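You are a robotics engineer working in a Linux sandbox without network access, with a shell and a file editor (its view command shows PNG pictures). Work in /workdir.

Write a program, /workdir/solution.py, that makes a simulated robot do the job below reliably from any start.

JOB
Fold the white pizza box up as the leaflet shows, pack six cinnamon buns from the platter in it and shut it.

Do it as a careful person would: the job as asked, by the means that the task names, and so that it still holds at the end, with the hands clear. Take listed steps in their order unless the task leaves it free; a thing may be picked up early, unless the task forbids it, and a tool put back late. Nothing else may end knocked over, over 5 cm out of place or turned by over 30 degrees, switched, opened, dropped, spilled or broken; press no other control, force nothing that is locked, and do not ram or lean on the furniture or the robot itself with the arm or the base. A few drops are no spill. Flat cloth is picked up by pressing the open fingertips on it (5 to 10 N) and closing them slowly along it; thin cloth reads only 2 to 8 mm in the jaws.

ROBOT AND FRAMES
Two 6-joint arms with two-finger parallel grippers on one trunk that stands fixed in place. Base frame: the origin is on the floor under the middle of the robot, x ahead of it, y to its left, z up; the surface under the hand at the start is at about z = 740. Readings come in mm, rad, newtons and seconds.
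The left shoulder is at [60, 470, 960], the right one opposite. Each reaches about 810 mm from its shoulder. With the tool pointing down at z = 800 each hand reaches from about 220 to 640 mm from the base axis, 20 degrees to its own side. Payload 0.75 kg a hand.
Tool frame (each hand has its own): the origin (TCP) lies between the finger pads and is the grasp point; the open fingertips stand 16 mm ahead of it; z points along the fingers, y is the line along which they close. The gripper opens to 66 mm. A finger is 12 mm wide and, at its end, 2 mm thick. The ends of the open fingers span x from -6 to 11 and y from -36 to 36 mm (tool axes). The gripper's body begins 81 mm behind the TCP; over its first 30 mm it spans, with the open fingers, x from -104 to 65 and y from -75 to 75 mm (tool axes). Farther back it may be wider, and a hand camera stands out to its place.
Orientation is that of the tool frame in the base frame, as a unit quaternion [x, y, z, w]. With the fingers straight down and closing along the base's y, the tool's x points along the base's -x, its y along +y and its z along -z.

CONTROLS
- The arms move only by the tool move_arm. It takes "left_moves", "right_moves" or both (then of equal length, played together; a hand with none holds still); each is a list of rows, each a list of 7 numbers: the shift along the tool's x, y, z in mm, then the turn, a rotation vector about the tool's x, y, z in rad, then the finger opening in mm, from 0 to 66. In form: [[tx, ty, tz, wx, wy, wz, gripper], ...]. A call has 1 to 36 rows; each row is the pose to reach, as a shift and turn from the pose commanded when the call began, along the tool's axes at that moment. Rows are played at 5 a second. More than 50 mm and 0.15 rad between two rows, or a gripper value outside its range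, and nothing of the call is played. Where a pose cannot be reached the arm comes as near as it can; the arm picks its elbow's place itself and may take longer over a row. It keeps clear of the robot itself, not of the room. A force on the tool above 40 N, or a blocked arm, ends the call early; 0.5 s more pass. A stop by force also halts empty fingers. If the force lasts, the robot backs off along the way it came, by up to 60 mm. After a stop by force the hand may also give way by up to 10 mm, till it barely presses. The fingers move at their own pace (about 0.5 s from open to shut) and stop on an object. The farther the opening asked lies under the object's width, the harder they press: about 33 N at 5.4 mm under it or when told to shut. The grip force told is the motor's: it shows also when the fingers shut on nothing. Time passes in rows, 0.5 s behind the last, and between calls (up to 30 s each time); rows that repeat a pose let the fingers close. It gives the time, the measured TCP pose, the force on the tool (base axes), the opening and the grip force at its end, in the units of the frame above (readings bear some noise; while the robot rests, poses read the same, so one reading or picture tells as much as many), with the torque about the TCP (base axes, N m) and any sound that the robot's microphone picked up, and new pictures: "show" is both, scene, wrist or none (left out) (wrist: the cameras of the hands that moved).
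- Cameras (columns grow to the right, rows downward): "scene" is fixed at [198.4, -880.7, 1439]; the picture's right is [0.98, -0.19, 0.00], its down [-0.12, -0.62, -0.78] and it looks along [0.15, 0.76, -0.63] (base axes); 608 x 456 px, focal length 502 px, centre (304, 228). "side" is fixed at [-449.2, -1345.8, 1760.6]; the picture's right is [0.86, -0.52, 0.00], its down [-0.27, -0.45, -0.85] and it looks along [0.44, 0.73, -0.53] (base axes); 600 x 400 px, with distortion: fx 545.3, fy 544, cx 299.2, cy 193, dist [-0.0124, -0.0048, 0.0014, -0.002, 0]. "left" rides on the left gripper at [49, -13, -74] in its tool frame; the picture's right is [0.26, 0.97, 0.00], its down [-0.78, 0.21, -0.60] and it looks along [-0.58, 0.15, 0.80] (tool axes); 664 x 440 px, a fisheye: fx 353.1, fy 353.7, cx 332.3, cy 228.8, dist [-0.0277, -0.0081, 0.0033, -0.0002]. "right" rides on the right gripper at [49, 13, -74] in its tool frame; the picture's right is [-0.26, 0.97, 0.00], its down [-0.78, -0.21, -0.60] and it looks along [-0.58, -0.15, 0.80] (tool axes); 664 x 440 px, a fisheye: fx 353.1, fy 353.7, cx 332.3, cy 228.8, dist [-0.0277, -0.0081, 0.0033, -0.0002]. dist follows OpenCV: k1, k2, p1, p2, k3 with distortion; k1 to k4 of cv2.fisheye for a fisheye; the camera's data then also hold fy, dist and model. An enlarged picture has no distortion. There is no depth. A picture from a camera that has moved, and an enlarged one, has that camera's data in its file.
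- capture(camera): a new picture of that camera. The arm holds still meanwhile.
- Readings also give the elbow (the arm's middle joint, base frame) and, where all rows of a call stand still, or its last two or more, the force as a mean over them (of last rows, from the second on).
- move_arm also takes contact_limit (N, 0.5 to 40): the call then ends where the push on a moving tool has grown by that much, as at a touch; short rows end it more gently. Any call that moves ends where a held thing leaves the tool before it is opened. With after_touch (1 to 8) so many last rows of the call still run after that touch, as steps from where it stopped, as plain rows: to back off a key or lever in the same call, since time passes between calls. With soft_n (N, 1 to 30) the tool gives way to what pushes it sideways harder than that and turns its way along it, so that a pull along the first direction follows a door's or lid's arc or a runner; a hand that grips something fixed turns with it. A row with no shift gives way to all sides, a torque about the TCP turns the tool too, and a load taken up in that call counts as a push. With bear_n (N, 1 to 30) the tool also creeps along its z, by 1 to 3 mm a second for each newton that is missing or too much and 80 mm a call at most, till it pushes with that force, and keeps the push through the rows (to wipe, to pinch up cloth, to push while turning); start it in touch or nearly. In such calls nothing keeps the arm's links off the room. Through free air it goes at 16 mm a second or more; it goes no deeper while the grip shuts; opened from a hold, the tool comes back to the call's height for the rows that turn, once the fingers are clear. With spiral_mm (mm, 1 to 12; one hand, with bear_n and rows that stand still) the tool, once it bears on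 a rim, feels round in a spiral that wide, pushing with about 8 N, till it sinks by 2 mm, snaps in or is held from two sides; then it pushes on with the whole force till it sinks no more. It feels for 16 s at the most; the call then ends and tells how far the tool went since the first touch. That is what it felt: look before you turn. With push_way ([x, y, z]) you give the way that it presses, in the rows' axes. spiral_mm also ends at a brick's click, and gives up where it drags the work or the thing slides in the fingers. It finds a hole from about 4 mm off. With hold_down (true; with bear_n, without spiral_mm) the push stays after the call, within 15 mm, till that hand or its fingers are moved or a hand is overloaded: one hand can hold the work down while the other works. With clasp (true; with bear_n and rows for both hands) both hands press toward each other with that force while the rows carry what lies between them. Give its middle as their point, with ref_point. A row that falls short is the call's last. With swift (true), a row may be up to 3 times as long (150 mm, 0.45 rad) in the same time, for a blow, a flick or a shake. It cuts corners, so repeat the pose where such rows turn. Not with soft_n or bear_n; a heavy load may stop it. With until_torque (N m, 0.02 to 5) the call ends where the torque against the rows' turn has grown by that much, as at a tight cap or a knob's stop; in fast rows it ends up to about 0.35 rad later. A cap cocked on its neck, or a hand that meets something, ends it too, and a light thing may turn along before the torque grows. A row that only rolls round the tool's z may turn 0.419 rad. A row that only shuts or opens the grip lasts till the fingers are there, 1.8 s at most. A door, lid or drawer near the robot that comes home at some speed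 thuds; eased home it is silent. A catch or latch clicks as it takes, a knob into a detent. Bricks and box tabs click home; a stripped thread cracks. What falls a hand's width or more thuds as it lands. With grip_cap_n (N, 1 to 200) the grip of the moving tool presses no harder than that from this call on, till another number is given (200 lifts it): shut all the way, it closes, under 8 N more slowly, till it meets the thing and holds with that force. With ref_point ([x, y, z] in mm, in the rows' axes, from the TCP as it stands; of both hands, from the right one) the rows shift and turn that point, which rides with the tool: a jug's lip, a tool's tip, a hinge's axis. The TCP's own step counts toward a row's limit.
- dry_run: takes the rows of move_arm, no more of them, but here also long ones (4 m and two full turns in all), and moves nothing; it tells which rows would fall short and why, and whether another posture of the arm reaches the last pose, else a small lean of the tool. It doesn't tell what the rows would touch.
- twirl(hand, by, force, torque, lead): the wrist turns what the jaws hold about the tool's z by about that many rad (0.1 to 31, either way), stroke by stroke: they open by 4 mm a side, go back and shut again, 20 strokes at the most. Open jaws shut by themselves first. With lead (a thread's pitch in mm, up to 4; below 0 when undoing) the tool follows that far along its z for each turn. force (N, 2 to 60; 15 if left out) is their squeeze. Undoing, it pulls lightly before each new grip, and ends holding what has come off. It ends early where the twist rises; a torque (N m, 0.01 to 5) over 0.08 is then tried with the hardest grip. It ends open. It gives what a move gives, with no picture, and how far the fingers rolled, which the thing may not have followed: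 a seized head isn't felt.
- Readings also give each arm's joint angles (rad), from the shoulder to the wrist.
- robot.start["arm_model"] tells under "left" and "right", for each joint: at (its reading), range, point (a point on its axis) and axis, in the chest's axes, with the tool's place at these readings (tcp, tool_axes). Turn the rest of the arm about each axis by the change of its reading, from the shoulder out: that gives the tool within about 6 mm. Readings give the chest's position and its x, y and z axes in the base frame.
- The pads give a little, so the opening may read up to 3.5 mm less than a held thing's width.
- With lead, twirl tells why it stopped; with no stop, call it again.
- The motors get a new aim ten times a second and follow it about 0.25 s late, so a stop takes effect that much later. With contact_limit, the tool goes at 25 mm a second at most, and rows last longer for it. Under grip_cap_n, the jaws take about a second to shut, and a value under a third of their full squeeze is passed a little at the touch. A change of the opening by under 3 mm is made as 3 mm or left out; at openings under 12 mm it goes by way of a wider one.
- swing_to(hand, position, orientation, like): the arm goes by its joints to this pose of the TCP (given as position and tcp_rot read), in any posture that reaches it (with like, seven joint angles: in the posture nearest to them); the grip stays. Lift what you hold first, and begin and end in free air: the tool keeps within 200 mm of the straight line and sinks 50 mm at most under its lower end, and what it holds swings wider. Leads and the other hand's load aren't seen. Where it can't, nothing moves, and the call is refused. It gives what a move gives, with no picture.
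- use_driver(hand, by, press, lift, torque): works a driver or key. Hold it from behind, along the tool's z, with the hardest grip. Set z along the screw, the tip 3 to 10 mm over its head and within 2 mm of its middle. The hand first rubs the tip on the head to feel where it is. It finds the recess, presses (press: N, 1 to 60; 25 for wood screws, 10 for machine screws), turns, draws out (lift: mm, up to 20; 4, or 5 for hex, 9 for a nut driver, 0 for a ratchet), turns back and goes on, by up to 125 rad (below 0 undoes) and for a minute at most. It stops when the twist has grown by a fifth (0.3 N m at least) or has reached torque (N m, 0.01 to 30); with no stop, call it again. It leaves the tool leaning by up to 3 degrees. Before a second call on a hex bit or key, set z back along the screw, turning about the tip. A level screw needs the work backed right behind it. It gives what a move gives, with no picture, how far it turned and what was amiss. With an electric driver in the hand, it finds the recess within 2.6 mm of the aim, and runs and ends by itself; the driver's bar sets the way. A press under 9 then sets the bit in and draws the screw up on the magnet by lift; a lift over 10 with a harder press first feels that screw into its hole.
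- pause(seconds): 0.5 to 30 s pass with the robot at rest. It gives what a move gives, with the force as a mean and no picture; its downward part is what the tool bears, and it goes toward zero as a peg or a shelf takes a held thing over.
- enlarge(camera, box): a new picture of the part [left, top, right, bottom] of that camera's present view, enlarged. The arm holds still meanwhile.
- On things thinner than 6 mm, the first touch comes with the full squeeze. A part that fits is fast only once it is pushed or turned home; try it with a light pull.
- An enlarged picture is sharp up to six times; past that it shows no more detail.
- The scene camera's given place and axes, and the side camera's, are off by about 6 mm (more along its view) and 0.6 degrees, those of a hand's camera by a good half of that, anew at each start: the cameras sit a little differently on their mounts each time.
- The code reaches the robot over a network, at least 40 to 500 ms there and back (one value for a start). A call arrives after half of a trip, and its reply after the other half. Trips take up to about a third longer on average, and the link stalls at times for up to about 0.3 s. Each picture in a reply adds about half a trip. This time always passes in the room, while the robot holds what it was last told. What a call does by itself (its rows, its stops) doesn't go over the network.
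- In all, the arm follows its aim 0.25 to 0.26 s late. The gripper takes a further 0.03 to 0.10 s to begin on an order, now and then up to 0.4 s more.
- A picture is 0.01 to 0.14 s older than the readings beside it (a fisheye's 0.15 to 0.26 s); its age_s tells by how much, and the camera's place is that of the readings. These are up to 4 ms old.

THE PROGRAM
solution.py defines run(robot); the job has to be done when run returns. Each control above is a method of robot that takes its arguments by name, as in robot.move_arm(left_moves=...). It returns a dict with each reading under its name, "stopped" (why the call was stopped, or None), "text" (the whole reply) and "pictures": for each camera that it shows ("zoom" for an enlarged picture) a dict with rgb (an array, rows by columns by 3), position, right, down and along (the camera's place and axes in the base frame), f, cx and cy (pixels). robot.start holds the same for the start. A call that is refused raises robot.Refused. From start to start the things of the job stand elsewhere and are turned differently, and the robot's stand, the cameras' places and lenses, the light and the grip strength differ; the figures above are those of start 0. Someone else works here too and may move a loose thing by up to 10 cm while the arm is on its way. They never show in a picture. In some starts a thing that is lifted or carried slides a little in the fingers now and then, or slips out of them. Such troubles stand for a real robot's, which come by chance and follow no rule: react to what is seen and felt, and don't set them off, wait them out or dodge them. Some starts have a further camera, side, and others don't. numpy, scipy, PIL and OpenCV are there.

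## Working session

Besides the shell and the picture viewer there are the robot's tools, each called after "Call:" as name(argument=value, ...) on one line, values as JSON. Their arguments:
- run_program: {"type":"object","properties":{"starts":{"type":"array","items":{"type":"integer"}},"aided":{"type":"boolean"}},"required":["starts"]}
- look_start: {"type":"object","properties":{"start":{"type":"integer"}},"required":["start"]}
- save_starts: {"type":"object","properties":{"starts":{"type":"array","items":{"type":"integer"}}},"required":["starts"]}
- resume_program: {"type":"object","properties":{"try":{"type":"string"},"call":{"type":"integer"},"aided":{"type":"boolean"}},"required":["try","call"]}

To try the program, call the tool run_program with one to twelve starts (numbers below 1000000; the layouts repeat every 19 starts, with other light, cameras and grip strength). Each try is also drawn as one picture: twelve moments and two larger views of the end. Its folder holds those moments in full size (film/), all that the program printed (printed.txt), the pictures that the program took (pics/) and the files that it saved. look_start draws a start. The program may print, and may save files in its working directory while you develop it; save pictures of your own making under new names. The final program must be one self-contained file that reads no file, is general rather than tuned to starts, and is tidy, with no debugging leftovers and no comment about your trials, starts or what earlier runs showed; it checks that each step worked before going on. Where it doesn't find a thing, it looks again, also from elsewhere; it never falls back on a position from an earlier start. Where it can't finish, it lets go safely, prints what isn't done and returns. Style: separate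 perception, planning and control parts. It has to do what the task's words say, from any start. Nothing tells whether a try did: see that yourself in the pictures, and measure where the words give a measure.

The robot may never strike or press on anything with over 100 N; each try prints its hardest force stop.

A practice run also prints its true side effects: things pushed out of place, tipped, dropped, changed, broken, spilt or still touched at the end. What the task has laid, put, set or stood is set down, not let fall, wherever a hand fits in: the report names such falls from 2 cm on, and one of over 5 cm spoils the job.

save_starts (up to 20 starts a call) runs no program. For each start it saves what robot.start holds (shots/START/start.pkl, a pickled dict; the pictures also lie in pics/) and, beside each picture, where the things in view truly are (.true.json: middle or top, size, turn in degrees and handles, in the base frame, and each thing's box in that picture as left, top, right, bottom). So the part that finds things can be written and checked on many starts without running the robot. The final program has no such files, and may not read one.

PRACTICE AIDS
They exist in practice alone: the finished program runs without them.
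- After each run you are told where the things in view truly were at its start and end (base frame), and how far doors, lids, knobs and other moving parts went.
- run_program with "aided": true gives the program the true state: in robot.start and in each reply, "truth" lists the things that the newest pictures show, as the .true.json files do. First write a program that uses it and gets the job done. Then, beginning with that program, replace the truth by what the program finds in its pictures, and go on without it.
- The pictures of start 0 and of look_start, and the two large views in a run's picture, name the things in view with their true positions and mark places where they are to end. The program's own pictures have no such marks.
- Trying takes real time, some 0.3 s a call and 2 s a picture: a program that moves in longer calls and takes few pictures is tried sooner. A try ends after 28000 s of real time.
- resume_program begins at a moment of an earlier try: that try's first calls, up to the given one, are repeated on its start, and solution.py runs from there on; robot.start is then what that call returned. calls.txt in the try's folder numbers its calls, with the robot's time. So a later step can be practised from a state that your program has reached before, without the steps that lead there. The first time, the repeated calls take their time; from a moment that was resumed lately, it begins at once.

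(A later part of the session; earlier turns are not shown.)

```bash
cd /workdir && sed -n 316,405p src/d_control.py; cat src/e_job.py
```

```text
    arm.travel(raised(tool, CLEAR), opening, grip_cap_n=20)
    arm.move(tool)
    arm.play([tool] * 2, push=PRESS)


def hold_front_wall(arm, frame):
    """Lay the closed fingers across the front wall and press it down, and stay so."""
    arm.travel(raised(frame @ ON_RIDGE, 45), 0, grip_cap_n=20)
    arm.move(frame @ ON_RIDGE, step=15)
    arm.play([frame @ ON_RIDGE] * 2, push=PRESS)


def sweep_back_ear(arm, frame, ear):
    start = frame @ ear.hand(-35)
    arm.travel(raised(start, CLEAR - ear.HEIGHT), 0, grip_cap_n=20)
    arm.move(start)
    arm.play([frame @ tool for tool in ear.path()])


class WallLock:
    """Both hands stand the front wall up, roll the inner wall down over the ears and press its tabs into their slots."""

    def __init__(self, left, right, frame):
        self.left, self.right, self.frame, self.middle = left, right, frame, RollOver.MIDDLE

    def follow(self, path):
        self.left.follow([self.frame @ tool for tool, _ in path], [opening for _, opening in path])

    def stand_up(self, wall):
        """The left hand raises the wall and then bears on its inner part, which holds the box as well."""
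        start = self.frame @ RollOver.approach(wall)
        self.left.travel(raised(start, CLEAR), OPEN, grip_cap_n=25)
        self.left.move(start)
        self.left.settle(1.5)
        self.follow(RollOver.raising(wall))
        tool, opening = RollOver.clamp()
        self.left.play([self.frame @ tool] * 6, opening, [(0, -2, -8)] * 3 + [(0, -4, -20)] * 3)

    def square_sides(self):
        """The inner wall passes the ears' corners only if the sides stand upright."""
        lift_clear(self.right)
        for sign in (1, -1):
            tool, opening = RollOver.squaring(sign)
            self.right.travel(raised(self.frame @ tool, CLEAR - 24), 56)
            self.right.move(self.frame @ tool)
            self.right.settle(1.5)
            self.right.grip(opening, grip_cap_n=12)
            self.right.grip(44)
            lift_clear(self.right)
        hold_down(self.right, self.frame @ RollOver.HOLD, 10)

    def roll(self):
        """True if the inner wall has come to lie against the ears. Each go that is stopped eases the next."""
        self.left.play([self.left.pose] * 2, self.left.gap, (0, -2, -6))
        for _ in range(3):
            self.left.trim = np.zeros(6)
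            with contextlib.suppress(Stopped):
                self.follow(RollOver.rolling())
                self.left.grip(0)
                if self.left.gap < 15:
                    return True
        return False

    def astride(self, height, lean=0.0):
        return self.frame @ RollOver.astride(self.middle, height, lean)

    def steady(self):
        """The left hand holds the doubled wall lightly and presses its fingertips on the base."""
        self.left.trim = np.zeros(6)
        self.left.grip(13)
        self.left.move(self.astride(10), step=8)
        self.left.settle(1.5, self.left.LOAD_TRIM)
        self.left.play([self.astride(5)] * 3, 13, (0, 0, -16))
        self.left.grip(0, grip_cap_n=5)
        self.middle = self.left.tips_in(self.frame)[1]

    def press(self, tool, forces):
        with contextlib.suppress(Stopped):
            for force in forces:
                self.right.play([raised(tool, -force / 8)] * 3, 0, (0, 0, -force))
                if self.right.reading["right_force"][2] > 35:
                    break

    def click_home(self, ridge):
        """The left hand squeezes the tabs over the slots and lets them go while the right one presses."""
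        left, clicks = self.left, self.left.clicks + self.right.clicks
        left.grip(15)
        left.trim = np.zeros(6)
        left.play([self.astride(14, 2)] * 3, 15)
        for squeeze in (9, 12, 16):


# ======================================================================================
# The job
# ======================================================================================

BUN_VIEWS = ((-30, 300), (-75, 280), (-110, 330), (0, 420))     # yaws and heights; the fingers hide some of each view


class Job:
    def __init__(self, robot):
        self.robot, self.left, self.right = robot, Arm(robot, "left"), Arm(robot, "right")
        self.left.other, self.right.other = self.right, self.left
        self.box, self.frame, self.room = Box(0, 0, 0), None, None

    def steps(self):
        ears, back_ears = [Ear("right"), Ear("left")], [BackEar("right"), BackEar("left")]
        return [("find the blank", self.survey),
                ("clear the blank", self.clear_blank),
                ("fold the sides up", lambda: self.each(self.fold, SIDES, self.poses_of(*ears))),
                ("turn the front ears in", lambda: self.each(self.fold_front_ear, ears)),
                ("crease the inner wall", lambda: self.fold(ROLL)),
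                ("crease the front wall", lambda: self.fold(FRONT_WALL)),
                ("lock the front wall", self.lock_front_wall),
                ("turn the back ears in", lambda: self.each(self.fold_back_ear, back_ears)),
                ("fold the lid's wings", lambda: self.each(self.fold, WINGS)),
                ("fold the lid's flap", lambda: self.fold(FLAP)),
                ("raise the back wall", self.raise_back_wall),
                ("pack the buns", self.pack),
                ("shut the lid", self.shut)]

    def persist(self, step):
        """Do a step, and begin it anew if a hand is stopped on the way."""
        for _ in range(3):
            try:
                return step()
            except Stopped as stop:
                why = stop
                self.retire()
        raise Failed(f"a hand was stopped again and again ({why})")

    def retire(self):
        """Let go, and take both hands away from the work, the higher one first."""
        for arm in sorted((self.left, self.right), key=lambda arm: -arm.pose[2, 3]):
            with contextlib.suppress(Stopped):
                arm.grip(min(OPEN, arm.gap + 16))
                self.park(arm)

    # ---- Looking

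    def park(self, arm):
        lift_clear(arm, 200)
        arm.travel(PARKED[arm.side], OPEN)

    def fixed_pictures(self):
        for camera in ("scene", "side"):
            if camera in self.robot.start["pictures"]:
                yield Picture(self.robot.capture(camera=camera)["pictures"][camera])

    def survey(self):
        """Find the blank, calibrate both arms on it, and map what else stands on the table."""
        self.park(self.left)
        for attempt in range(4):
            pictures = itertools.chain(self.fixed_pictures(), [self.right.picture()])
            self.box = max((find_blank(picture, self.box) for picture in pictures), key=lambda found: found[1])[0]
            shots = {arm: [] for arm in (self.left, self.right)}
            for arm, other in ((self.right, self.left), (self.left, self.right)):
                for view in calibration_views(arm, self.box):
                    arm.travel(view, OPEN)
                    shots[arm].append(arm.capture())
                self.park(arm)
            shots[self.left].append(self.left.capture())
            if self.calibrate_on(shots):
                pictures = [arm.picture(*shot) for arm in shots for shot in shots[arm]]
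                self.room = Room(standing_things(pictures, self.box), self.look_for_platter())
                return self.park(self.left)
        raise Failed("the flat blank was not found")

    def calibrate_on(self, shots):
        sightings = []
        for arm in shots:
            for data, joints in shots[arm]:
                picture = arm.picture(data, joints)
                covariance = sight_blank(picture, self.box)
                if covariance is not None:
                    sightings.append((arm, joints, np.linalg.inv(self.box.frame) @ picture.place, covariance))
        if any(sum(sighting[0] is arm for sighting in sightings) < 4 for arm in shots):
            return False
        fingers = {arm: sight_fingers([data for data, _ in shots[arm]], arm.given_mount, arm.gap) for arm in shots}
        self.box, misfits = calibrate(list(shots), sightings, fingers, self.box)
        self.frame = self.box.frame
        return misfits.max() < 4

    def look_for_platter(self):
        for x, y in ((300, 130), (380, 130), (320, 240), (330, 30)):
            self.left.travel(pose([x, y, 1030], DOWN), OPEN)
            platter = find_platter(self.left.picture())
            if platter is not None:
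                return platter
        raise Failed("the platter was not found")

    def hover(self, arm, spot=(0, -20, 0), yaw=None, height=290, ahead=14):
        """Bring a hand's camera over a spot of the box."""
        yaw = (90 if arm is self.right else -60) if yaw is None else yaw
        lift_clear(arm)
        arm.travel(view_pose(arm, carry(self.box.frame, spot), rot_z(yaw) @ DOWN, height, ahead), OPEN)

    def pictures(self, arm):
        """The hand's picture. The right one's comes with the left one's, if that hand is parked."""
        parked = np.linalg.norm(self.left.pose[:3, 3] - PARKED["left"][:3, 3]) < 20
        return [arm.picture()] + ([self.left.picture()] if arm is self.right and parked else [])

    def look(self, arm, worked=()):
        """Bring the box up to date from where the hand is, or else from farther off. Returns the hand's picture."""
        pictures = self.pictures(arm)
        found = track_box(pictures, self.box, worked)
        spot = self.box.moved(0, 0, 0).corners(worked or ["base"]).mean(0) * [0.7, 0.7, 0]
        for share, yaw, height in ((1, None, 320), (0, None, 420), (1, 0, 380), (0, 40 if arm is self.right else -100, 380)):
            if found is None:
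                self.hover(arm, share * spot, yaw, height, 20)
                pictures = self.pictures(arm)
                found = (track_box(pictures, self.box, worked, 40, 12)
                         or track_box(pictures, search_place(pictures, self.box, PANELS, 120, 24, 12), worked)
                         or track_box(pictures[:1], find_blank(pictures[0], self.box)[0], worked, 40, 12))
        if found is None:
            raise Failed("the box was lost from sight")
        self.box, self.frame = found
        return pictures[0]

    # ---- Placing the box

    @contextlib.contextmanager
    def working(self, arm):
        """However a move at the box ends, the hand comes clear of it."""
        with contextlib.suppress(Stopped):
            yield
        lift_clear(arm)

    def poses_of(self, *parts):
        return [(self.right, tool) for part in parts for tool in part.key_poses()]

    def make_room(self, hands, later=()):
        """Slide the box until the hands' poses are within reach and clear of everything. True if it was moved."""
        for attempt in range(5):
            if self.room.margin(self.box, hands) > 5:
                break
            movers = [(None, DRAG)] + [(side, handle(side)) for side in ("left side", "right side")
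                                       if self.box.angles[side] > 60
                                       and self.room.margin(self.box, [(self.right, handle(side))]) > -3]
            options = [(*self.room.best_place(self.box, hands, (self.right, tool), bool(side), later), side)
                       for side, tool in movers]
            goal, _, side = max(options, key=lambda option: option[1] + 3 * bool(option[2]))
            shift = np.array([goal.x - self.box.x, goal.y - self.box.y])
            if np.linalg.norm(shift) < 4 and abs(goal.yaw - self.box.yaw) < 2:
                break
            with self.working(self.right):
                if side:
                    slide_by_side(self.right, side, self.frame, goal.frame)
                else:
                    drag(self.right, self.frame, shift)
            self.box = goal
            self.hover(self.right)
            self.look(self.right)
        if self.room.margin(self.box, hands) < -12:
            raise Failed("there is no room to work on the box")
        return attempt > 0

    # ---- Folding

    def look_at_crease(self, crease, worked=()):
        """The hand is turned as it will work, so that its own errors are the same in both."""
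        arm, tool = self.right, self.frame @ crease.hand(0, 0, 0)
        lift_clear(arm)
        arm.travel(view_pose(arm, tool[:3, 3], tool[:3, :3], 280, 22), OPEN)
        self.look(arm, worked)

    def fold(self, crease, later=()):
        """Work a crease until its flap stays up."""
        arm, folded_over, hovering = self.right, 0, False
        for _ in range(10):
            if crease.angle(self.box) > crease.goal - 3 * max(0, folded_over - 1):
                return
            if self.make_room(self.poses_of(crease), later) or not hovering:
                self.look_at_crease(crease)
            pinch = Pinch(arm, self.frame, crease, self.box)
            with self.working(arm):
                arm.travel(raised(pinch.hand(pinch.tilt, pinch.gap), 75), pinch.gap)
                pinch.run()
            self.look_at_crease(crease, [crease.name])
            folded_over, hovering = folded_over + pinch.folds_over, True
        raise Failed(f"the {crease.name} would not stay up")

    def fold_front_ear(self, ear, later):
        arm = self.right
        for attempt in range(6):
            if self.box.angles[ear.name] > 74 - 2 * attempt:
                return
            if self.box.angles[ear.name] < 30 and self.box.angles[ear.side.name] < 76:
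                self.fold(ear.side)
            self.make_room(self.poses_of(ear), later)
            self.hover(arm, ear.middle, 0, 230)
            self.look(arm)
            with self.working(arm):
                sweep_ear(arm, self.frame, ear)
            self.hover(arm, ear.middle, 0, 230)
            self.look(arm, [ear.name])
        raise Failed(f"the {ear.name} would not stay in")

    def fold_back_ear(self, ear, later):
        for _ in range(3):
            self.make_room([(self.left, ear.HOLD)] + self.poses_of(ear), later)
            self.hover(self.right, (0, -60, 0), 0)
            self.look(self.right)
            with self.working(self.left), self.working(self.right):
                hold_down(self.left, self.frame @ ear.HOLD)
                sweep_back_ear(self.right, self.frame, ear)
            self.park(self.left)
            self.box = self.box.bent({ear.name: 88.0})
            self.hover(self.right, (0, -60, 0), 0)
            self.look(self.right, [ear.name])
            if self.box.angles[ear.name] > 83:
                return
        raise Failed(f"the {ear.name} would not stay in")

    def each(self, step, parts, later=()):
        """Do a step for a pair of parts, first for the one at which there is more room."""
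        first, second = sorted(parts, key=lambda part: -self.room.margin(self.box, self.poses_of(part)))
        step(first, self.poses_of(second) + list(later))
        step(second, later)

    def square_sides(self):
        for side in SIDES:
            if self.box.angles[side.name] < 80:
                self.make_room([(self.right, handle(side.name))])
                self.hover(self.right)
                self.look(self.right)
                with self.working(self.right):
                    square_side(self.right, side.name, self.frame)
                self.box = self.box.bent({side.name: max(self.box.angles[side.name], 82)})

    def roll_front_wall(self):
        """One go at the front wall, with both hands. True if its tabs clicked."""
        left, right = self.left, self.right
        hold_down(right, self.frame @ RollOver.HOLD, 10)
        left.travel(view_pose(left, carry(self.box.frame, [0, 110, 0]), rot_z(-70) @ DOWN, 240, 30), OPEN)
        self.look(left)
        lock = WallLock(left, right, self.frame)
        try:
            lock.stand_up(self.box.angles["front wall"])
            lock.square_sides()
            if lock.roll():
                self.box = self.box.bent(RollOver.ROLLED)
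                lock.steady()
                for shift in (0, 3, -3):
                    self.hover(right, (40, -20, 0))
                    self.look(right)
                    if lock.seat(self.frame @ RollOver.on_ridge(RollOver.RIDGE + shift)):
                        return True
        finally:
            lock.let_go()
        return False

    def lock_front_wall(self):
        for _ in range(6):
            self.square_sides()
            self.make_room(RollOver.key_poses(self.left, self.right))
            self.hover(self.right)
            self.look(self.right)
            clicked = False
            with self.working(self.left), self.working(self.right):
                clicked = self.roll_front_wall()
            self.park(self.left)
            self.box = self.box.bent(LOCKED) if clicked else RollOver.sprung(self.box)
            self.hover(self.right, (0, 20, 0), None, 320, 18)
            self.look(self.right, ["front wall"])
            if abs(self.box.angles["front wall"] - 90) < 7:
                self.box = self.box.bent(LOCKED)
                return
        raise Failed("the front wall would not lock")

    def look_at_lid(self):
        self.hover(self.right, (0, -150, 0), 0, 400)
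        self.look(self.right, ["back wall"])
        return self.box.angles["back wall"] + 0.75 * self.box.angles["lid"]

    def raise_back_wall(self):
        for _ in range(3):
            self.make_room(Lid.key_poses(self.left, self.right) + [(self.left, tool) for tool in Packing.key_poses()])
            self.hover(self.right, (0, -150, 0), 0)
            self.look(self.right)
            with self.working(self.left):
                hold_front_wall(self.left, self.frame)
                with contextlib.suppress(Stopped):
                    raise_lid(self.right, self.frame, self.box.angles["lid flap"])
                lift_clear(self.right, 260)
            self.park(self.left)
            self.box = self.box.bent({"back wall": 35.0, "lid": 3.0})
            if self.look_at_lid() > 20:
                return
        raise Failed("the back wall would not stay up")

    # ---- The buns

    def buns_in(self, picture):
        """The buns that a picture shows on the platter, on the card and on the table, as points under their middles."""
        found = []
        for floor in (PLATTER_TOP, TABLE + CARD / 2):
            buns = find_buns(picture, floor, picture.centre_on(floor), 280)
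            on_platter = platter_holds(self.room.platter, buns)
            found += [[*bun, floor] for bun in buns[on_platter == (floor == PLATTER_TOP)]]
        return np.reshape(found, (-1, 3))

    def loose_buns(self, expected=1):
        """The buns on and about the platter, from as many views as it takes to see the expected number."""
        loose = np.empty((0, 3))
        for yaw, height in BUN_VIEWS:
            lift_clear(self.left)
            self.left.travel(view_pose(self.left, self.room.platter[:3, 3], rot_z(yaw) @ DOWN, height, 22), OPEN)
            buns = self.buns_in(self.left.picture())
            loose = merge_buns(loose, buns[(buns[:, 2] == PLATTER_TOP) | ~self.box.is_near(buns, 0)])
            if len(loose) >= expected:
                break
        return loose

    def packed_buns(self, expected):
        """The (u, v) of the buns in the box, from as many views as it takes to see the expected number."""
        packed = np.empty((0, 2))
        for yaw, height in BUN_VIEWS:
            self.hover(self.left, (0, 0, 0), yaw, height, 24)
            buns = self.buns_in(self.look(self.left))
            buns = carry(np.linalg.inv(self.frame), buns)[:, :2]
            packed = merge_buns(packed, buns[np.all(abs(buns) < (HALF_WIDTH, HALF_DEPTH), 1)])
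            if len(packed) >= expected:
                break
        return packed

    def close_in_on(self, bun, buns):
        """Bring the left hand before one of the buns and aim from there. Returns the grasp and its lean, or None."""
        yaw, lean = Packing.grasp(self.left, bun, buns[np.any(buns != bun, 1), :2])
        lift_clear(self.left)
        self.left.travel(Packing.hand(bun, yaw, lean) @ pose([0, 0, -110]), OPEN)
        for seen in self.buns_in(self.left.picture()):
            if np.linalg.norm(seen - bun) < 22:
                return Packing.hand(seen, yaw, lean), lean
        return None

    def stray_buns(self):
        for yaw in (90, 20):
            self.hover(self.right, (0, 20, 0), yaw, 340)
            buns = self.buns_in(self.look(self.right))
            strays = buns[(buns[:, 2] < PLATTER_TOP) & self.box.is_near(buns, 60)]
            if len(strays):
                break
        return strays

    def clear_blank(self):
        """Put any bun that lies on the blank, or close to it, back on the platter."""
        arm = self.left
        for _ in range(6):
            strays = self.stray_buns()
            if not len(strays):
                return
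            self.park(self.right)
            others = self.loose_buns(BUNS - len(strays))[:, :2]
            spot = Packing.free_spot(self.room.platter, others)
            aimed = self.close_in_on(strays[0], strays)
            if aimed:
                with self.working(arm):
                    move_bun(arm, aimed[0], Packing.hand(spot, *Packing.grasp(arm, spot, others, [aimed[1]])))
            self.park(arm)
        raise Failed("the blank could not be cleared")

    def pack(self):
        arm, expected = self.left, 0
        self.park(self.right)
        with contextlib.suppress(Failed):
            self.room.set_platter(self.look_for_platter())
        for _ in range(2 * BUNS + 3):
            packed = self.packed_buns(expected)
            if len(packed) >= BUNS:
                return
            loose, expected = self.loose_buns(), len(packed) + 1
            if not len(loose):
                raise Failed(f"only {len(packed)} buns were found")
            aimed = self.close_in_on(Packing.first_bun(arm, loose), loose)
            if aimed:
                with self.working(arm):
                    move_bun(arm, aimed[0], Packing.next_place(arm, self.frame, packed, aimed[1]))
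        raise Failed("the buns would not go into the box")

    # ---- Shutting

    def face_front_wall(self, yaw=-95, lean=12):
        """Bring the left hand's camera before the box, where the lid is never in its way."""
        lift_clear(self.left)
        self.left.travel(view_pose(self.left, self.box.frame[:3, 3], rot_x(-lean) @ rot_z(yaw) @ DOWN, 300, 22), OPEN)

    def is_shut(self):
        for view in ((-100, 20), (-80, 5)):
            self.face_front_wall(*view)
            self.left.wait(3)
            picture = self.left.picture()
            found = track_box([picture], self.box.bent(Lid.SHUT), ["lid"])
            if found and not self.box.is_near(self.buns_in(picture), 0).any():
                self.box = found[0]
                return self.box.angles["back wall"] + self.box.angles["lid"] > 172
        self.box = self.box.bent(Lid.SPRUNG)
        return False

    def shut(self):
        for _ in range(4):
            self.face_front_wall()
            self.look(self.left, ["back wall"])
            left_frame, slope = self.frame, self.look_at_lid()
            shutting = Shutting(self.left, self.right, left_frame, self.frame)
            with self.working(self.left):
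                with contextlib.suppress(Stopped):
                    if slope > 140 or shutting.tuck(slope):
                        shutting.press_home()
                lift_clear(self.right, 260)
            if self.is_shut():
                return
        raise Failed("the lid would not stay shut")


def run(robot):
    job = Job(robot)
    steps = job.steps()
    try:
        while steps:
            job.persist(steps[0][1])
            print("Done:", steps.pop(0)[0])
    except (Failed, robot.Refused) as why:
        print(f"Not done: {', '.join(name for name, _ in steps)}; {why}")
    job.retire()
```

```bash
cd /workdir && cat src/b_perception.py
```

```text
# ======================================================================================
# Perception
# ======================================================================================

WORK_AREA = Grid((120, 820), (-760, 380), 3.0)


def given_place(picture):
    u, _, v = np.linalg.svd(np.stack([picture["right"], picture["down"], picture["along"]], 1))
    return pose(picture["position"], u @ v)


class Picture:
    """A picture with its lens and with the place of its camera in the base frame."""

    def __init__(self, data, place=None, fingers=()):
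        self.place = given_place(data) if place is None else place
        self.fisheye = data.get("model") == "fisheye"
        self.lens = np.array([data["f"], data.get("fy", data["f"])])
        self.centre = np.array([data["cx"], data["cy"]]) - 0.5
        self.distortion = np.asarray(data.get("dist", np.zeros(5)), float)
        self.rgb = gaussian_filter(np.asarray(data["rgb"], np.float32), (0.7, 0.7, 0))
        whiteness = self.rgb[..., 2] - 0.45 * self.rgb[..., 0]
        self.whiteness = whiteness / max(np.percentile(whiteness, 95), 10)
        spread = self.rgb[..., 0] - self.rgb[..., 2]
        dark = (self.rgb.max(-1) < 0.33 * np.percentile(self.rgb.max(-1), 90)) & (spread < 0.3 * self.rgb[..., 0] + 3)
        hidden = cv2.erode(dark.astype(np.uint8), np.ones((7, 7)))
        for corners in fingers:
            cv2.fillConvexPoly(hidden, cv2.convexHull(np.int32(self.pixels(corners))), 1)
        self.hidden = cv2.dilate(hidden, np.ones((13, 13)))

    def pixels(self, points, place=None):
        x, y, z = np.moveaxis(carry(np.linalg.inv(self.place if place is None else place), points), -1, 0)
        k = self.distortion
        if self.fisheye:
            radius = np.hypot(x, y) + 1e-9
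            angle = np.minimum(np.arctan2(radius, z), 1.45)
            scale = angle * np.polyval([*k[3::-1], 1], angle ** 2) / radius
            x, y = x * scale, y * scale
        else:
            x, y = (np.clip(c / np.maximum(z, 1e-3), -1.2, 1.2) for c in (x, y))
            square = x * x + y * y
            scale = np.polyval([k[4], k[1], k[0], 1], square)
            x, y = (x * scale + 2 * k[2] * x * y + k[3] * (square + 2 * x * x),
                    y * scale + k[2] * (square + 2 * y * y) + 2 * k[3] * x * y)
        return np.stack([x, y], -1) * self.lens + self.centre

    @staticmethod
    def sample(image, pixels, order=1, outside=0):
        return map_coordinates(image, [pixels[..., 1], pixels[..., 0]], order=order, cval=outside)

    def shows(self, pixels):
        return self.sample(self.hidden, pixels, 0, 1) == 0

    def centre_on(self, height):
        """Where the middle of the picture lies on a level plane, but no farther off than the camera is high."""
        eye, along = self.place[:3, 3], self.place[:3, 2]
        return eye[:2] + along[:2] * (eye[2] - height) / max(-along[2], 0.7)

    def from_above(self, grid, height):
        """The picture laid on a level plane, and a mask of the cells that it shows."""
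        pixels = self.pixels(grid.points(height)).astype(np.float32)
        return cv2.remap(self.rgb, pixels[..., 0], pixels[..., 1], cv2.INTER_LINEAR), self.shows(pixels)

    def steps(self, image, pixels, normals, reach):
        """Where the image falls most steeply along each normal: the distance and the fall."""
        along = np.arange(-reach - 1, reach + 1.01, 0.5)
        probes = pixels[:, None] + normals[:, None] * along[:, None]
        values = self.sample(image, probes)
        fall = (values[:, :-2] - values[:, 2:]) * (1 - 0.4 * (along[1:-1] / reach) ** 2)
        best, row = np.clip(fall.argmax(1), 1, fall.shape[1] - 2), np.arange(len(fall))
        before, peak, after = (fall[row, best + k] for k in (-1, 0, 1))
        shift = np.clip((before - after) / (2 * (before - 2 * peak + after) - 1e-9), -1, 1)
        return along[1:-1][best] + shift / 2, np.where(peak >= np.maximum(before, after), peak, 0)


def pixel_normals(picture, points, tangents, toward):
    """The pixels of edge points, and the edges' normals there, on the side of the given vectors."""
    pixels = picture.pixels(points)
    normals = unit((picture.pixels(points + 0.1 * tangents) - pixels)[:, ::-1] * [1, -1])
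    sides = np.sum(normals * (picture.pixels(points + 0.1 * toward) - pixels), 1)
    return pixels, normals * np.where(sides < 0, -1, 1)[:, None]


class Edges:
    """The points of the box's edges that a picture should show between white card and anything else."""

    def __init__(self, picture, box, names=PANELS):
        frames, eye, panels = box.panel_frames(), picture.place[:3, 3], [PANELS[name] for name in names]
        owners = np.concatenate([[panel.name] * len(panel.points) for panel in panels])
        local = np.concatenate([panel.points for panel in panels])
        in_hole = np.concatenate([panel.in_hole for panel in panels])
        points = np.concatenate([carry(frames[panel.name], panel.points) for panel in panels])
        tangents = np.concatenate([panel.tangents @ frames[panel.name][:3, :3].T for panel in panels])
        outward = np.concatenate([panel.normals @ frames[panel.name][:3, :3].T for panel in panels])
        rays, distance = unit(points - eye), np.linalg.norm(points - eye, axis=1)
        across = unit(np.cross(rays, tangents))
        across *= np.where(np.sum(across * outward, 1) < 0, -1, 1)[:, None]
        near_in, white_in = box.first_hits(eye, rays - across * 0.4 / picture.lens[0])
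        near_out, white_out = box.first_hits(eye, rays + across * 0.4 / picture.lens[0])
        white_out *= ~in_hole
        in_view = (np.minimum(near_in, near_out) > distance - 6) & (box.first_hits(eye, rays)[0] > distance - 1)
        pixels, normals = pixel_normals(picture, points, tangents, across * np.where(white_in > white_out, 1, -1)[:, None])
        keep = (white_in != white_out) & in_view & picture.shows(pixels)
        self.picture, self.owners, self.local = picture, owners[keep], local[keep]
        self.least = np.where(abs(white_in - white_out) < 1, 0.5, 0)[keep]      # what an edge at a shaded face counts if missing
        self.points, self.pixels, self.normals = points[keep], pixels[keep], normals[keep]

    def shifts(self, frames, place):
        """How far the points would move along their normals, with these panel frames and this place of the camera."""
        points = np.zeros_like(self.local)
        for name in set(self.owners):
            points[self.owners == name] = carry(frames[name], self.local[self.owners == name])
        return np.sum((self.picture.pixels(points, place) - self.pixels) * self.normals, 1)

    def contrast(self, pixels, width):
        """How much whiter the picture is on the card's side of each point, from 0 to 1."""
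        inside, outside = (self.picture.sample(self.picture.whiteness, pixels + k * width * self.normals, 0)
                           for k in (-1, 1))
        drop = (inside - outside) / np.maximum(inside, 0.3)
        return np.where(self.picture.shows(pixels), np.clip((drop - 0.15) / 0.35, 0.7 * self.least, 1), 0.3)

    def measure(self, reach):
        """How far the picture's edges lie from the points, and which were found."""
        offsets, fall = self.picture.steps(self.picture.whiteness, self.pixels, self.normals, reach)
        return offsets, (fall > 0.04) & self.picture.shows(self.pixels + self.normals * offsets[:, None])

    def agreement(self):
        offsets, found = self.measure(3)
        return np.maximum(found & (abs(offsets) < 1.2), self.least)


def fit_edges(pictures, box, hinges, spread, reaches):
    """Fit each camera's place (6 numbers), the box's place (3) and some hinges to the pictures' edges.

    `spread` is how far each number may be off. The pictures take the fitted places. Returns the box and the covariance.
    """
    places, spread = [picture.place for picture in pictures], np.asarray(spread, float)

    def state(change):
        twists, (x, y, yaw, *turns) = np.split(change * spread, [6 * len(places)])
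        angles = {name: box.angles[name] + turn for name, turn in zip(hinges, turns)}
        return (box.moved(box.x + x, box.y + y, box.yaw + yaw).bent(angles),
                [place @ from_twist(twist) for place, twist in zip(places, twists.reshape(-1, 6))])

    def shifts(views, change):
        moved, cameras = state(change)
        frames = moved.panel_frames()
        return np.concatenate([edges.shifts(frames, camera) for edges, camera in zip(views, cameras)])

    fitted, change, information = box, np.zeros(len(spread)), np.eye(len(spread))
    for reach in reaches:
        views = [Edges(picture, fitted) for picture in pictures]
        offsets, found = np.hstack([edges.measure(reach) for edges in views])
        slopes = np.stack([shifts(views, change + 0.01 * axis) / 0.01 for axis in np.eye(len(change))], 1)
        step, scale = np.zeros(len(change)), max(0.4, reach / 4)
        for _ in range(5):
            weights = found / (scale ** 2 + (slopes @ step - offsets) ** 2) / 4
            information = slopes.T @ (slopes * weights[:, None]) + np.eye(len(change))
            step = np.linalg.solve(information, slopes.T @ (weights * offsets) - change)
        change = change + step
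        fitted, cameras = state(change)
        for picture, camera in zip(pictures, cameras):
            picture.place = camera
    return fitted, np.linalg.inv(information) * np.outer(spread, spread)


def search_place(pictures, box, names, shift, turn, count=8):
    """The place near the given one at which the named panels best match the pictures."""
    shifts = np.array(list(itertools.product(*[np.linspace(-shift, shift, 2 * count + 1)] * 2, [0])))
    yaws = box.yaw + np.linspace(-turn, turn, 2 * count + 1)
    scores = np.zeros((len(yaws), len(shifts)))
    for picture in pictures:
        edges = Edges(picture, box, names)
        local = carry(np.linalg.inv(box.frame), edges.points)
        width = max(2.0, 0.7 * shift / count * picture.lens[0] / np.linalg.norm(box.frame[:3, 3] - picture.place[:3, 3]))
        scores += [edges.contrast(picture.pixels(carry(on_table(box.x, box.y, yaw), local) + shifts[:, None]), width).sum(1)
                   for yaw in yaws]
    row, column = np.unravel_index(scores.argmax(), scores.shape)
    return box.moved(box.x + shifts[column, 0], box.y + shifts[column, 1], yaws[row])


def search_angle(pictures, box, hinge, worked):
    """The box with the angle of this hinge that best matches the pictures. If it wasn't worked, it has likely moved little."""
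    names = [name for name in hanging_on([hinge]) if name == hinge or name not in worked]

    def score(angle, width):
        views = [Edges(picture, box.bent({hinge: angle}), names) for picture in pictures]
        matches = [np.maximum(edges.contrast(edges.pixels, width), edges.contrast(edges.pixels, 2)) for edges in views]
        return np.sum(np.concatenate(matches) - 0.4) - (hinge not in worked) * 0.15 * abs(angle - box.angles[hinge])

    rough = sorted(range(0, 113, 4), key=lambda angle: -score(angle, 5))[:2]
    best = max({angle + step for angle in rough for step in range(-2, 3)}, key=lambda angle: score(angle, 2))
    return box.bent({hinge: best}) if score(best, 2) > 3 else box


def fit_box(pictures, box, worked):
    """Fit the box's place and angles from a rough start. Returns the box, its frame, and each panel's agreeing points."""
    places = [picture.place for picture in pictures]
    spread = ([1.0] * 3 + [0.002] * 3) * len(pictures) + [8, 8, 2]
    doubtful = [PANELS[name].parent for name in worked if name.endswith("front ear")] + list(worked)
    for _ in range(2):
        for hinge in doubtful:
            box = search_angle(pictures, box, hinge, worked)
        loose = [name for name in HINGES if name in worked or box.is_loose(name)]
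        box = fit_edges(pictures, box, loose, spread + [4] * len(loose), (6, 5, 4, 3, 2))[0]
        views = [Edges(picture, box) for picture in pictures]
        votes = {name: np.concatenate([edges.agreement[edges.owners == name] for edges in views]) for name in PANELS}
        doubtful = [name for name in loose if name in worked or len(votes[name]) > 5 and votes[name].mean() < 0.35]
        frame = places[0] @ np.linalg.inv(pictures[0].place) @ box.frame
        for picture, place in zip(pictures, places):
            picture.place = place
        if not doubtful:
            break
    return box, frame, votes


def track_box(pictures, box, worked=(), shift=20, turn=5):
    """The box as the pictures show it, given roughly where it is; None if they don't match.

    The hinges named in `worked` may have any angle and have to be in sight. Beside the box comes the
    frame in which the hand that took the first picture will meet it.
    """
    starts = [box]
    for names in ([name for name in PANELS if name not in hanging_on(worked)], PANELS)[:1 + bool(worked)]:
        start = search_place(pictures, box, names, shift, turn)
        if all(np.hypot(start.x - other.x, start.y - other.y) + 2 * abs(start.yaw - other.yaw) > 5 for other in starts):
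            starts.append(start)
    box, frame, votes = max((fit_box(pictures, start, worked) for start in starts),
                            key=lambda fit: np.sum(np.concatenate(list(fit[2].values())) - 0.5))
    agreement = np.concatenate(list(votes.values()))
    flaps = [np.concatenate([votes[name] for name in hanging_on([hinge])]) for hinge in worked]
    seen = all(flap.sum() > 5 and flap.mean() > 0.45 for flap in flaps)
    return (box, frame) if seen and agreement.sum() > 45 and agreement.mean() > 0.68 else None


def card_likeness(rgb):
    """From -1 for wood to 1 for white card, by the colours of a table that shows some of both."""
    blueness = (rgb[..., 2] + 2) / (rgb[..., 0] + 2)
    lit = blueness[rgb.max(-1) > 0.5 * np.percentile(rgb.max(-1), 95)]
    wood, card = np.percentile(lit, [20, 88])
    return np.clip((2 * blueness - wood - card) / max(card - wood, 0.1) * 2, -1, 1)


def find_blank(picture, box):
    """Look all over the table for the outline of the box. Returns the best place and its score."""
    rgb, shown = picture.from_above(WORK_AREA, TABLE + CARD)
    likeness = np.float32(card_likeness(rgb) * shown)
    patch, best, best_score = Grid((-390, 391), (-390, 391), WORK_AREA.step), box, -1
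    for yaw in range(-90, 91, 2):
        turned = box.moved(0, 0, yaw)
        inside = turned.footprint(patch)
        rim = turned.footprint(patch, 14) & ~inside
        template = np.float32(inside / inside.sum() - rim / rim.sum()) / 2
        scores = cv2.filter2D(likeness, -1, template, borderType=cv2.BORDER_CONSTANT)
        if scores.max() > best_score:
            best_score, best = scores.max(), box.moved(*WORK_AREA.xy.reshape(-1, 2)[scores.argmax()], yaw)
    return best, best_score


def sight_blank(picture, box):
    """Correct the place of a camera that may be some degrees off by the outline of the flat blank.

    Returns the covariance of that place, or None if the picture doesn't match.
    """
    edges = Edges(picture, box)
    turns = np.radians(list(itertools.product(np.arange(-9, 9.1, 1.0), np.arange(-9, 9.1, 1.0), range(-8, 9, 2))))
    places = [picture.place @ from_twist(np.r_[0, 0, 0, turn]) for turn in turns]
    picture.place = max(places, key=lambda place: edges.contrast(picture.pixels(edges.points, place), 5).sum())
    covariance = fit_edges([picture], box, [], [15] * 3 + [0.05] * 3 + [1e-3] * 3, (10, 8, 6, 4, 3, 2, 2))[1]
    agreement = Edges(picture, box).agreement
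    return covariance[:6, :6] if agreement.sum() > 80 and agreement.mean() > 0.7 else None


def finger_edges(gap):
    """Points on the outlines of the fingertips as a hand camera sees them, with tangents and outward vectors."""
    rows = []
    for s in (-1, 1):
        y = s * (gap / 2 - 0.25)
        for start, along, steps, outward in (
                ([-1.25, y, TIP_Z], [1, 0, 0], np.linspace(1.5, 8.5, 8), [0, 0, 1]),
                ([-1.25, y, TIP_Z], [-0.35, s * 0.09, -1], np.linspace(2, 24, 10), [-1, 0, 0]),
                ([8.8, y + s * 1.2, TIP_Z], [0.19, s * 0.46, -1], np.linspace(3, 24, 10), [1, s, 0])):
            rows += [(np.add(start, np.multiply(along, step)), unit(along), outward) for step in steps]
    return np.array(rows, float).transpose(1, 0, 2)


def finger_hulls(tool, gap):
    corners = np.array([(-1.3, 0, 16), (8.8, 1.2, 16), (-27, 7, -58), (23, 36, -58), (23, 7, -58), (-20, 45, -58)])
    return [carry(tool, (corners + [0, gap / 2, 0]) * [1, s, 1]) for s in (-1, 1)]


MOUNT_SPREAD = np.array([2.5, 2.5, 5, 0.005, 0.005, 0.005])


def sight_fingers(pictures, mount, gap):
    """Find the fingertips in a hand camera's pictures. Returns a function: mount -> errors in pixels."""
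    points, tangents, outward = finger_edges(gap)
    picture = Picture({**pictures[0], "rgb": np.mean([data["rgb"] for data in pictures], 0)}, mount)
    darkness, change = -picture.rgb.mean(-1), np.zeros(6)
    for reach in (20, 12, 8, 5, 3, 3):
        picture.place = mount @ from_twist(change * MOUNT_SPREAD)
        pixels, normals = pixel_normals(picture, points, tangents, outward)
        offsets, fall = picture.steps(darkness, pixels, normals, reach)

        def errors(place):
            return (np.sum((picture.pixels(points, place) - pixels) * normals, 1) - offsets) * (fall > 3)

        change = least_squares(lambda c: np.r_[errors(mount @ from_twist(c * MOUNT_SPREAD)) / max(0.5, reach / 4), c],
                               change, loss="soft_l1").x
    return errors


def calibrate(arms, sightings, fingers, box):
    """Find each arm's joint offsets and camera mount from its sightings of the blank and of its fingertips.

    A sighting is (arm, joint readings, camera in the box frame, covariance). Returns the box and the misfit.
    """
    joint_spread = np.radians([1.0, 0.5, 0.8, 2.5, 2.0, 2.5])
    noise = np.diag(np.r_[[0.4] * 3, [0.0012] * 3] ** 2)
    weights = [np.linalg.inv(np.linalg.cholesky(covariance + noise)) for *_, covariance in sightings]

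    def unpack(x):
        parts = {arm: (part[:6] * joint_spread, arm.given_mount @ from_twist(part[6:] * MOUNT_SPREAD))
                 for arm, part in zip(arms, x[3:].reshape(-1, 12))}
        return parts, box.moved(box.x + 30 * x[0], box.y + 30 * x[1], box.yaw + 5 * x[2])

    def misfits(x):
        parts, placed = unpack(x)
        return np.array([weight @ twist_between(placed.frame @ camera,
                                                arm.kinematics.forward(joints + parts[arm][0]) @ parts[arm][1])
                         for (arm, joints, camera, _), weight in zip(sightings, weights)])

    def residuals(x):
        parts = unpack(x)[0]
        return np.concatenate([x, misfits(x).ravel()] + [fingers[arm](parts[arm][1]) / 0.7 for arm in fingers])

    solution = least_squares(residuals, np.zeros(3 + 12 * len(arms)), loss="soft_l1", f_scale=2).x
    parts, placed = unpack(solution)
    for arm in arms:
        arm.set_calibration(*parts[arm])
    return placed, np.sqrt(np.mean(misfits(solution) ** 2, axis=1))


def standing_things(pictures, box):
    """Mask of the table's cells beside the flat blank on which something pale stands, such as the leaflet."""
    card, near = box.footprint(WORK_AREA), box.footprint(WORK_AREA, 6)
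    around = box.footprint(WORK_AREA, 40) & ~near
    seen, wood = np.zeros((2, *WORK_AREA.shape))
    for picture in pictures:
        rgb, shown = picture.from_above(WORK_AREA, TABLE)
        if (shown & card).any() and (shown & around).any():
            blueness = (rgb[..., 2] + 2) / (rgb[..., 0] + 2)
            limit = 0.42 * np.median(blueness[shown & card]) + 0.58 * np.percentile(blueness[shown & around], 30)
            seen += shown
            wood += shown & (blueness < limit)
    pale = np.uint8((wood < 0.3 * seen) & ~near & (WORK_AREA.xy[..., 0] > 300))
    mask = np.zeros_like(pale)
    for outline in cv2.findContours(cv2.morphologyEx(pale, cv2.MORPH_OPEN, np.ones((5, 5))), cv2.RETR_EXTERNAL,
                                    cv2.CHAIN_APPROX_SIMPLE)[0]:
        if cv2.contourArea(outline) * WORK_AREA.step ** 2 > 2500:
            cv2.fillPoly(mask, [outline], 1)
    return mask > 0


def platter_holds(platter, xy):
    return np.all(abs((xy - platter[:2, 3]) @ platter[:2, :2]) < PLATTER / 2, -1)


def find_platter(picture):
    """The frame of the platter, a brown rectangle that is darker than the table all round; None if not seen."""
    rgb, shown = picture.from_above(WORK_AREA, PLATTER_TOP)
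    level = np.log(rgb[..., 1] + 5)
    brown = (rgb[..., 0] > 1.2 * rgb[..., 1]) & shown
    patch, best, best_score = Grid((-180, 181), (-180, 181), WORK_AREA.step), None, 0.3
    for yaw in range(-90, 90, 2):
        place = on_table(0, 0, yaw)
        local = carry(np.linalg.inv(place), patch.points(TABLE))
        score = 0
        for axis, sign in itertools.product((0, 1), (-1, 1)):
            shift = sign * 5 * place[:2, axis] / WORK_AREA.step
            outer, inner = (cv2.warpAffine(np.float32(np.dstack([level, brown, shown])),
                                           np.c_[np.eye(2), -k * shift], level.shape[::-1]) for k in (1, -1))
            step = np.clip((outer[..., 0] - inner[..., 0]) / 0.25, 0, 1) * inner[..., 1] * outer[..., 2]
            edge = np.float32((abs(sign * local[..., axis] - PLATTER[axis] / 2) < 2)
                              & (abs(local[..., 1 - axis]) < PLATTER[1 - axis] / 2))
            score = score + cv2.filter2D(step, -1, edge / edge.sum() / 4, borderType=cv2.BORDER_CONSTANT)
        score = gaussian_filter(score, 1.0)
        if score.max() > best_score:
            best_score, best = score.max(), on_table(*WORK_AREA.xy.reshape(-1, 2)[score.argmax()], yaw)
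    return best


def find_buns(picture, floor, centre, reach):
    """The middles (x, y) of the buns that lie at about this height near a point, the clearest first.

    A bun shows as an orange patch whose edges, those of its spiral too, run round one point.
    """
    grid = Grid((centre[0] - reach, centre[0] + reach), (centre[1] - reach, centre[1] + reach), 1.0)
    offsets = Grid((-30, 31), (-30, 31), 1.0).xy @ [1, 1j]
    radius, around = abs(offsets), (offsets / np.maximum(abs(offsets), 1)) ** 2

    def roundness(height, inner, outer):
        rgb, shown = picture.from_above(grid, floor + height)
        slope_y, slope_x = np.gradient(np.log(rgb + 8), axis=(0, 1))
        slope = slope_x + 1j * slope_y
        edges = np.sum(slope ** 2, -1) / (np.sum(abs(slope) ** 2, -1) + 0.04 ** 2) * shown
        ring = (radius > inner) & (radius < outer)
        orange = np.float32(shown & (rgb[..., 0] > 1.25 * rgb[..., 1]) & (rgb[..., 1] > 1.1 * rgb[..., 2]))
        return (sum(cv2.filter2D(part(edges), -1, part(around) * ring / ring.sum()) for part in (np.real, np.imag)),
                cv2.blur(orange, (30, 30)))

    spiral, orange = roundness(BUN_HEIGHT - 1, 5, 20)
    outline = roundness(BUN_HEIGHT / 2, BUN_RADIUS - 3, BUN_RADIUS + 2)[0]
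    score, found = gaussian_filter(spiral + outline, 1.5) * (orange > 0.5), []
    while score.max() > 0.6:
        found.append(grid.xy.reshape(-1, 2)[score.argmax()])
        score[np.linalg.norm(grid.xy - found[-1], axis=-1) < 1.6 * BUN_RADIUS] = 0
    return np.reshape(found, (-1, 2))


def merge_buns(known, seen):
    """The known buns, and those of the newly seen ones that lie elsewhere."""
    return np.vstack([known] + [bun for bun in seen if np.all(np.linalg.norm(known - bun, axis=1) > 1.4 * BUN_RADIUS)])
```

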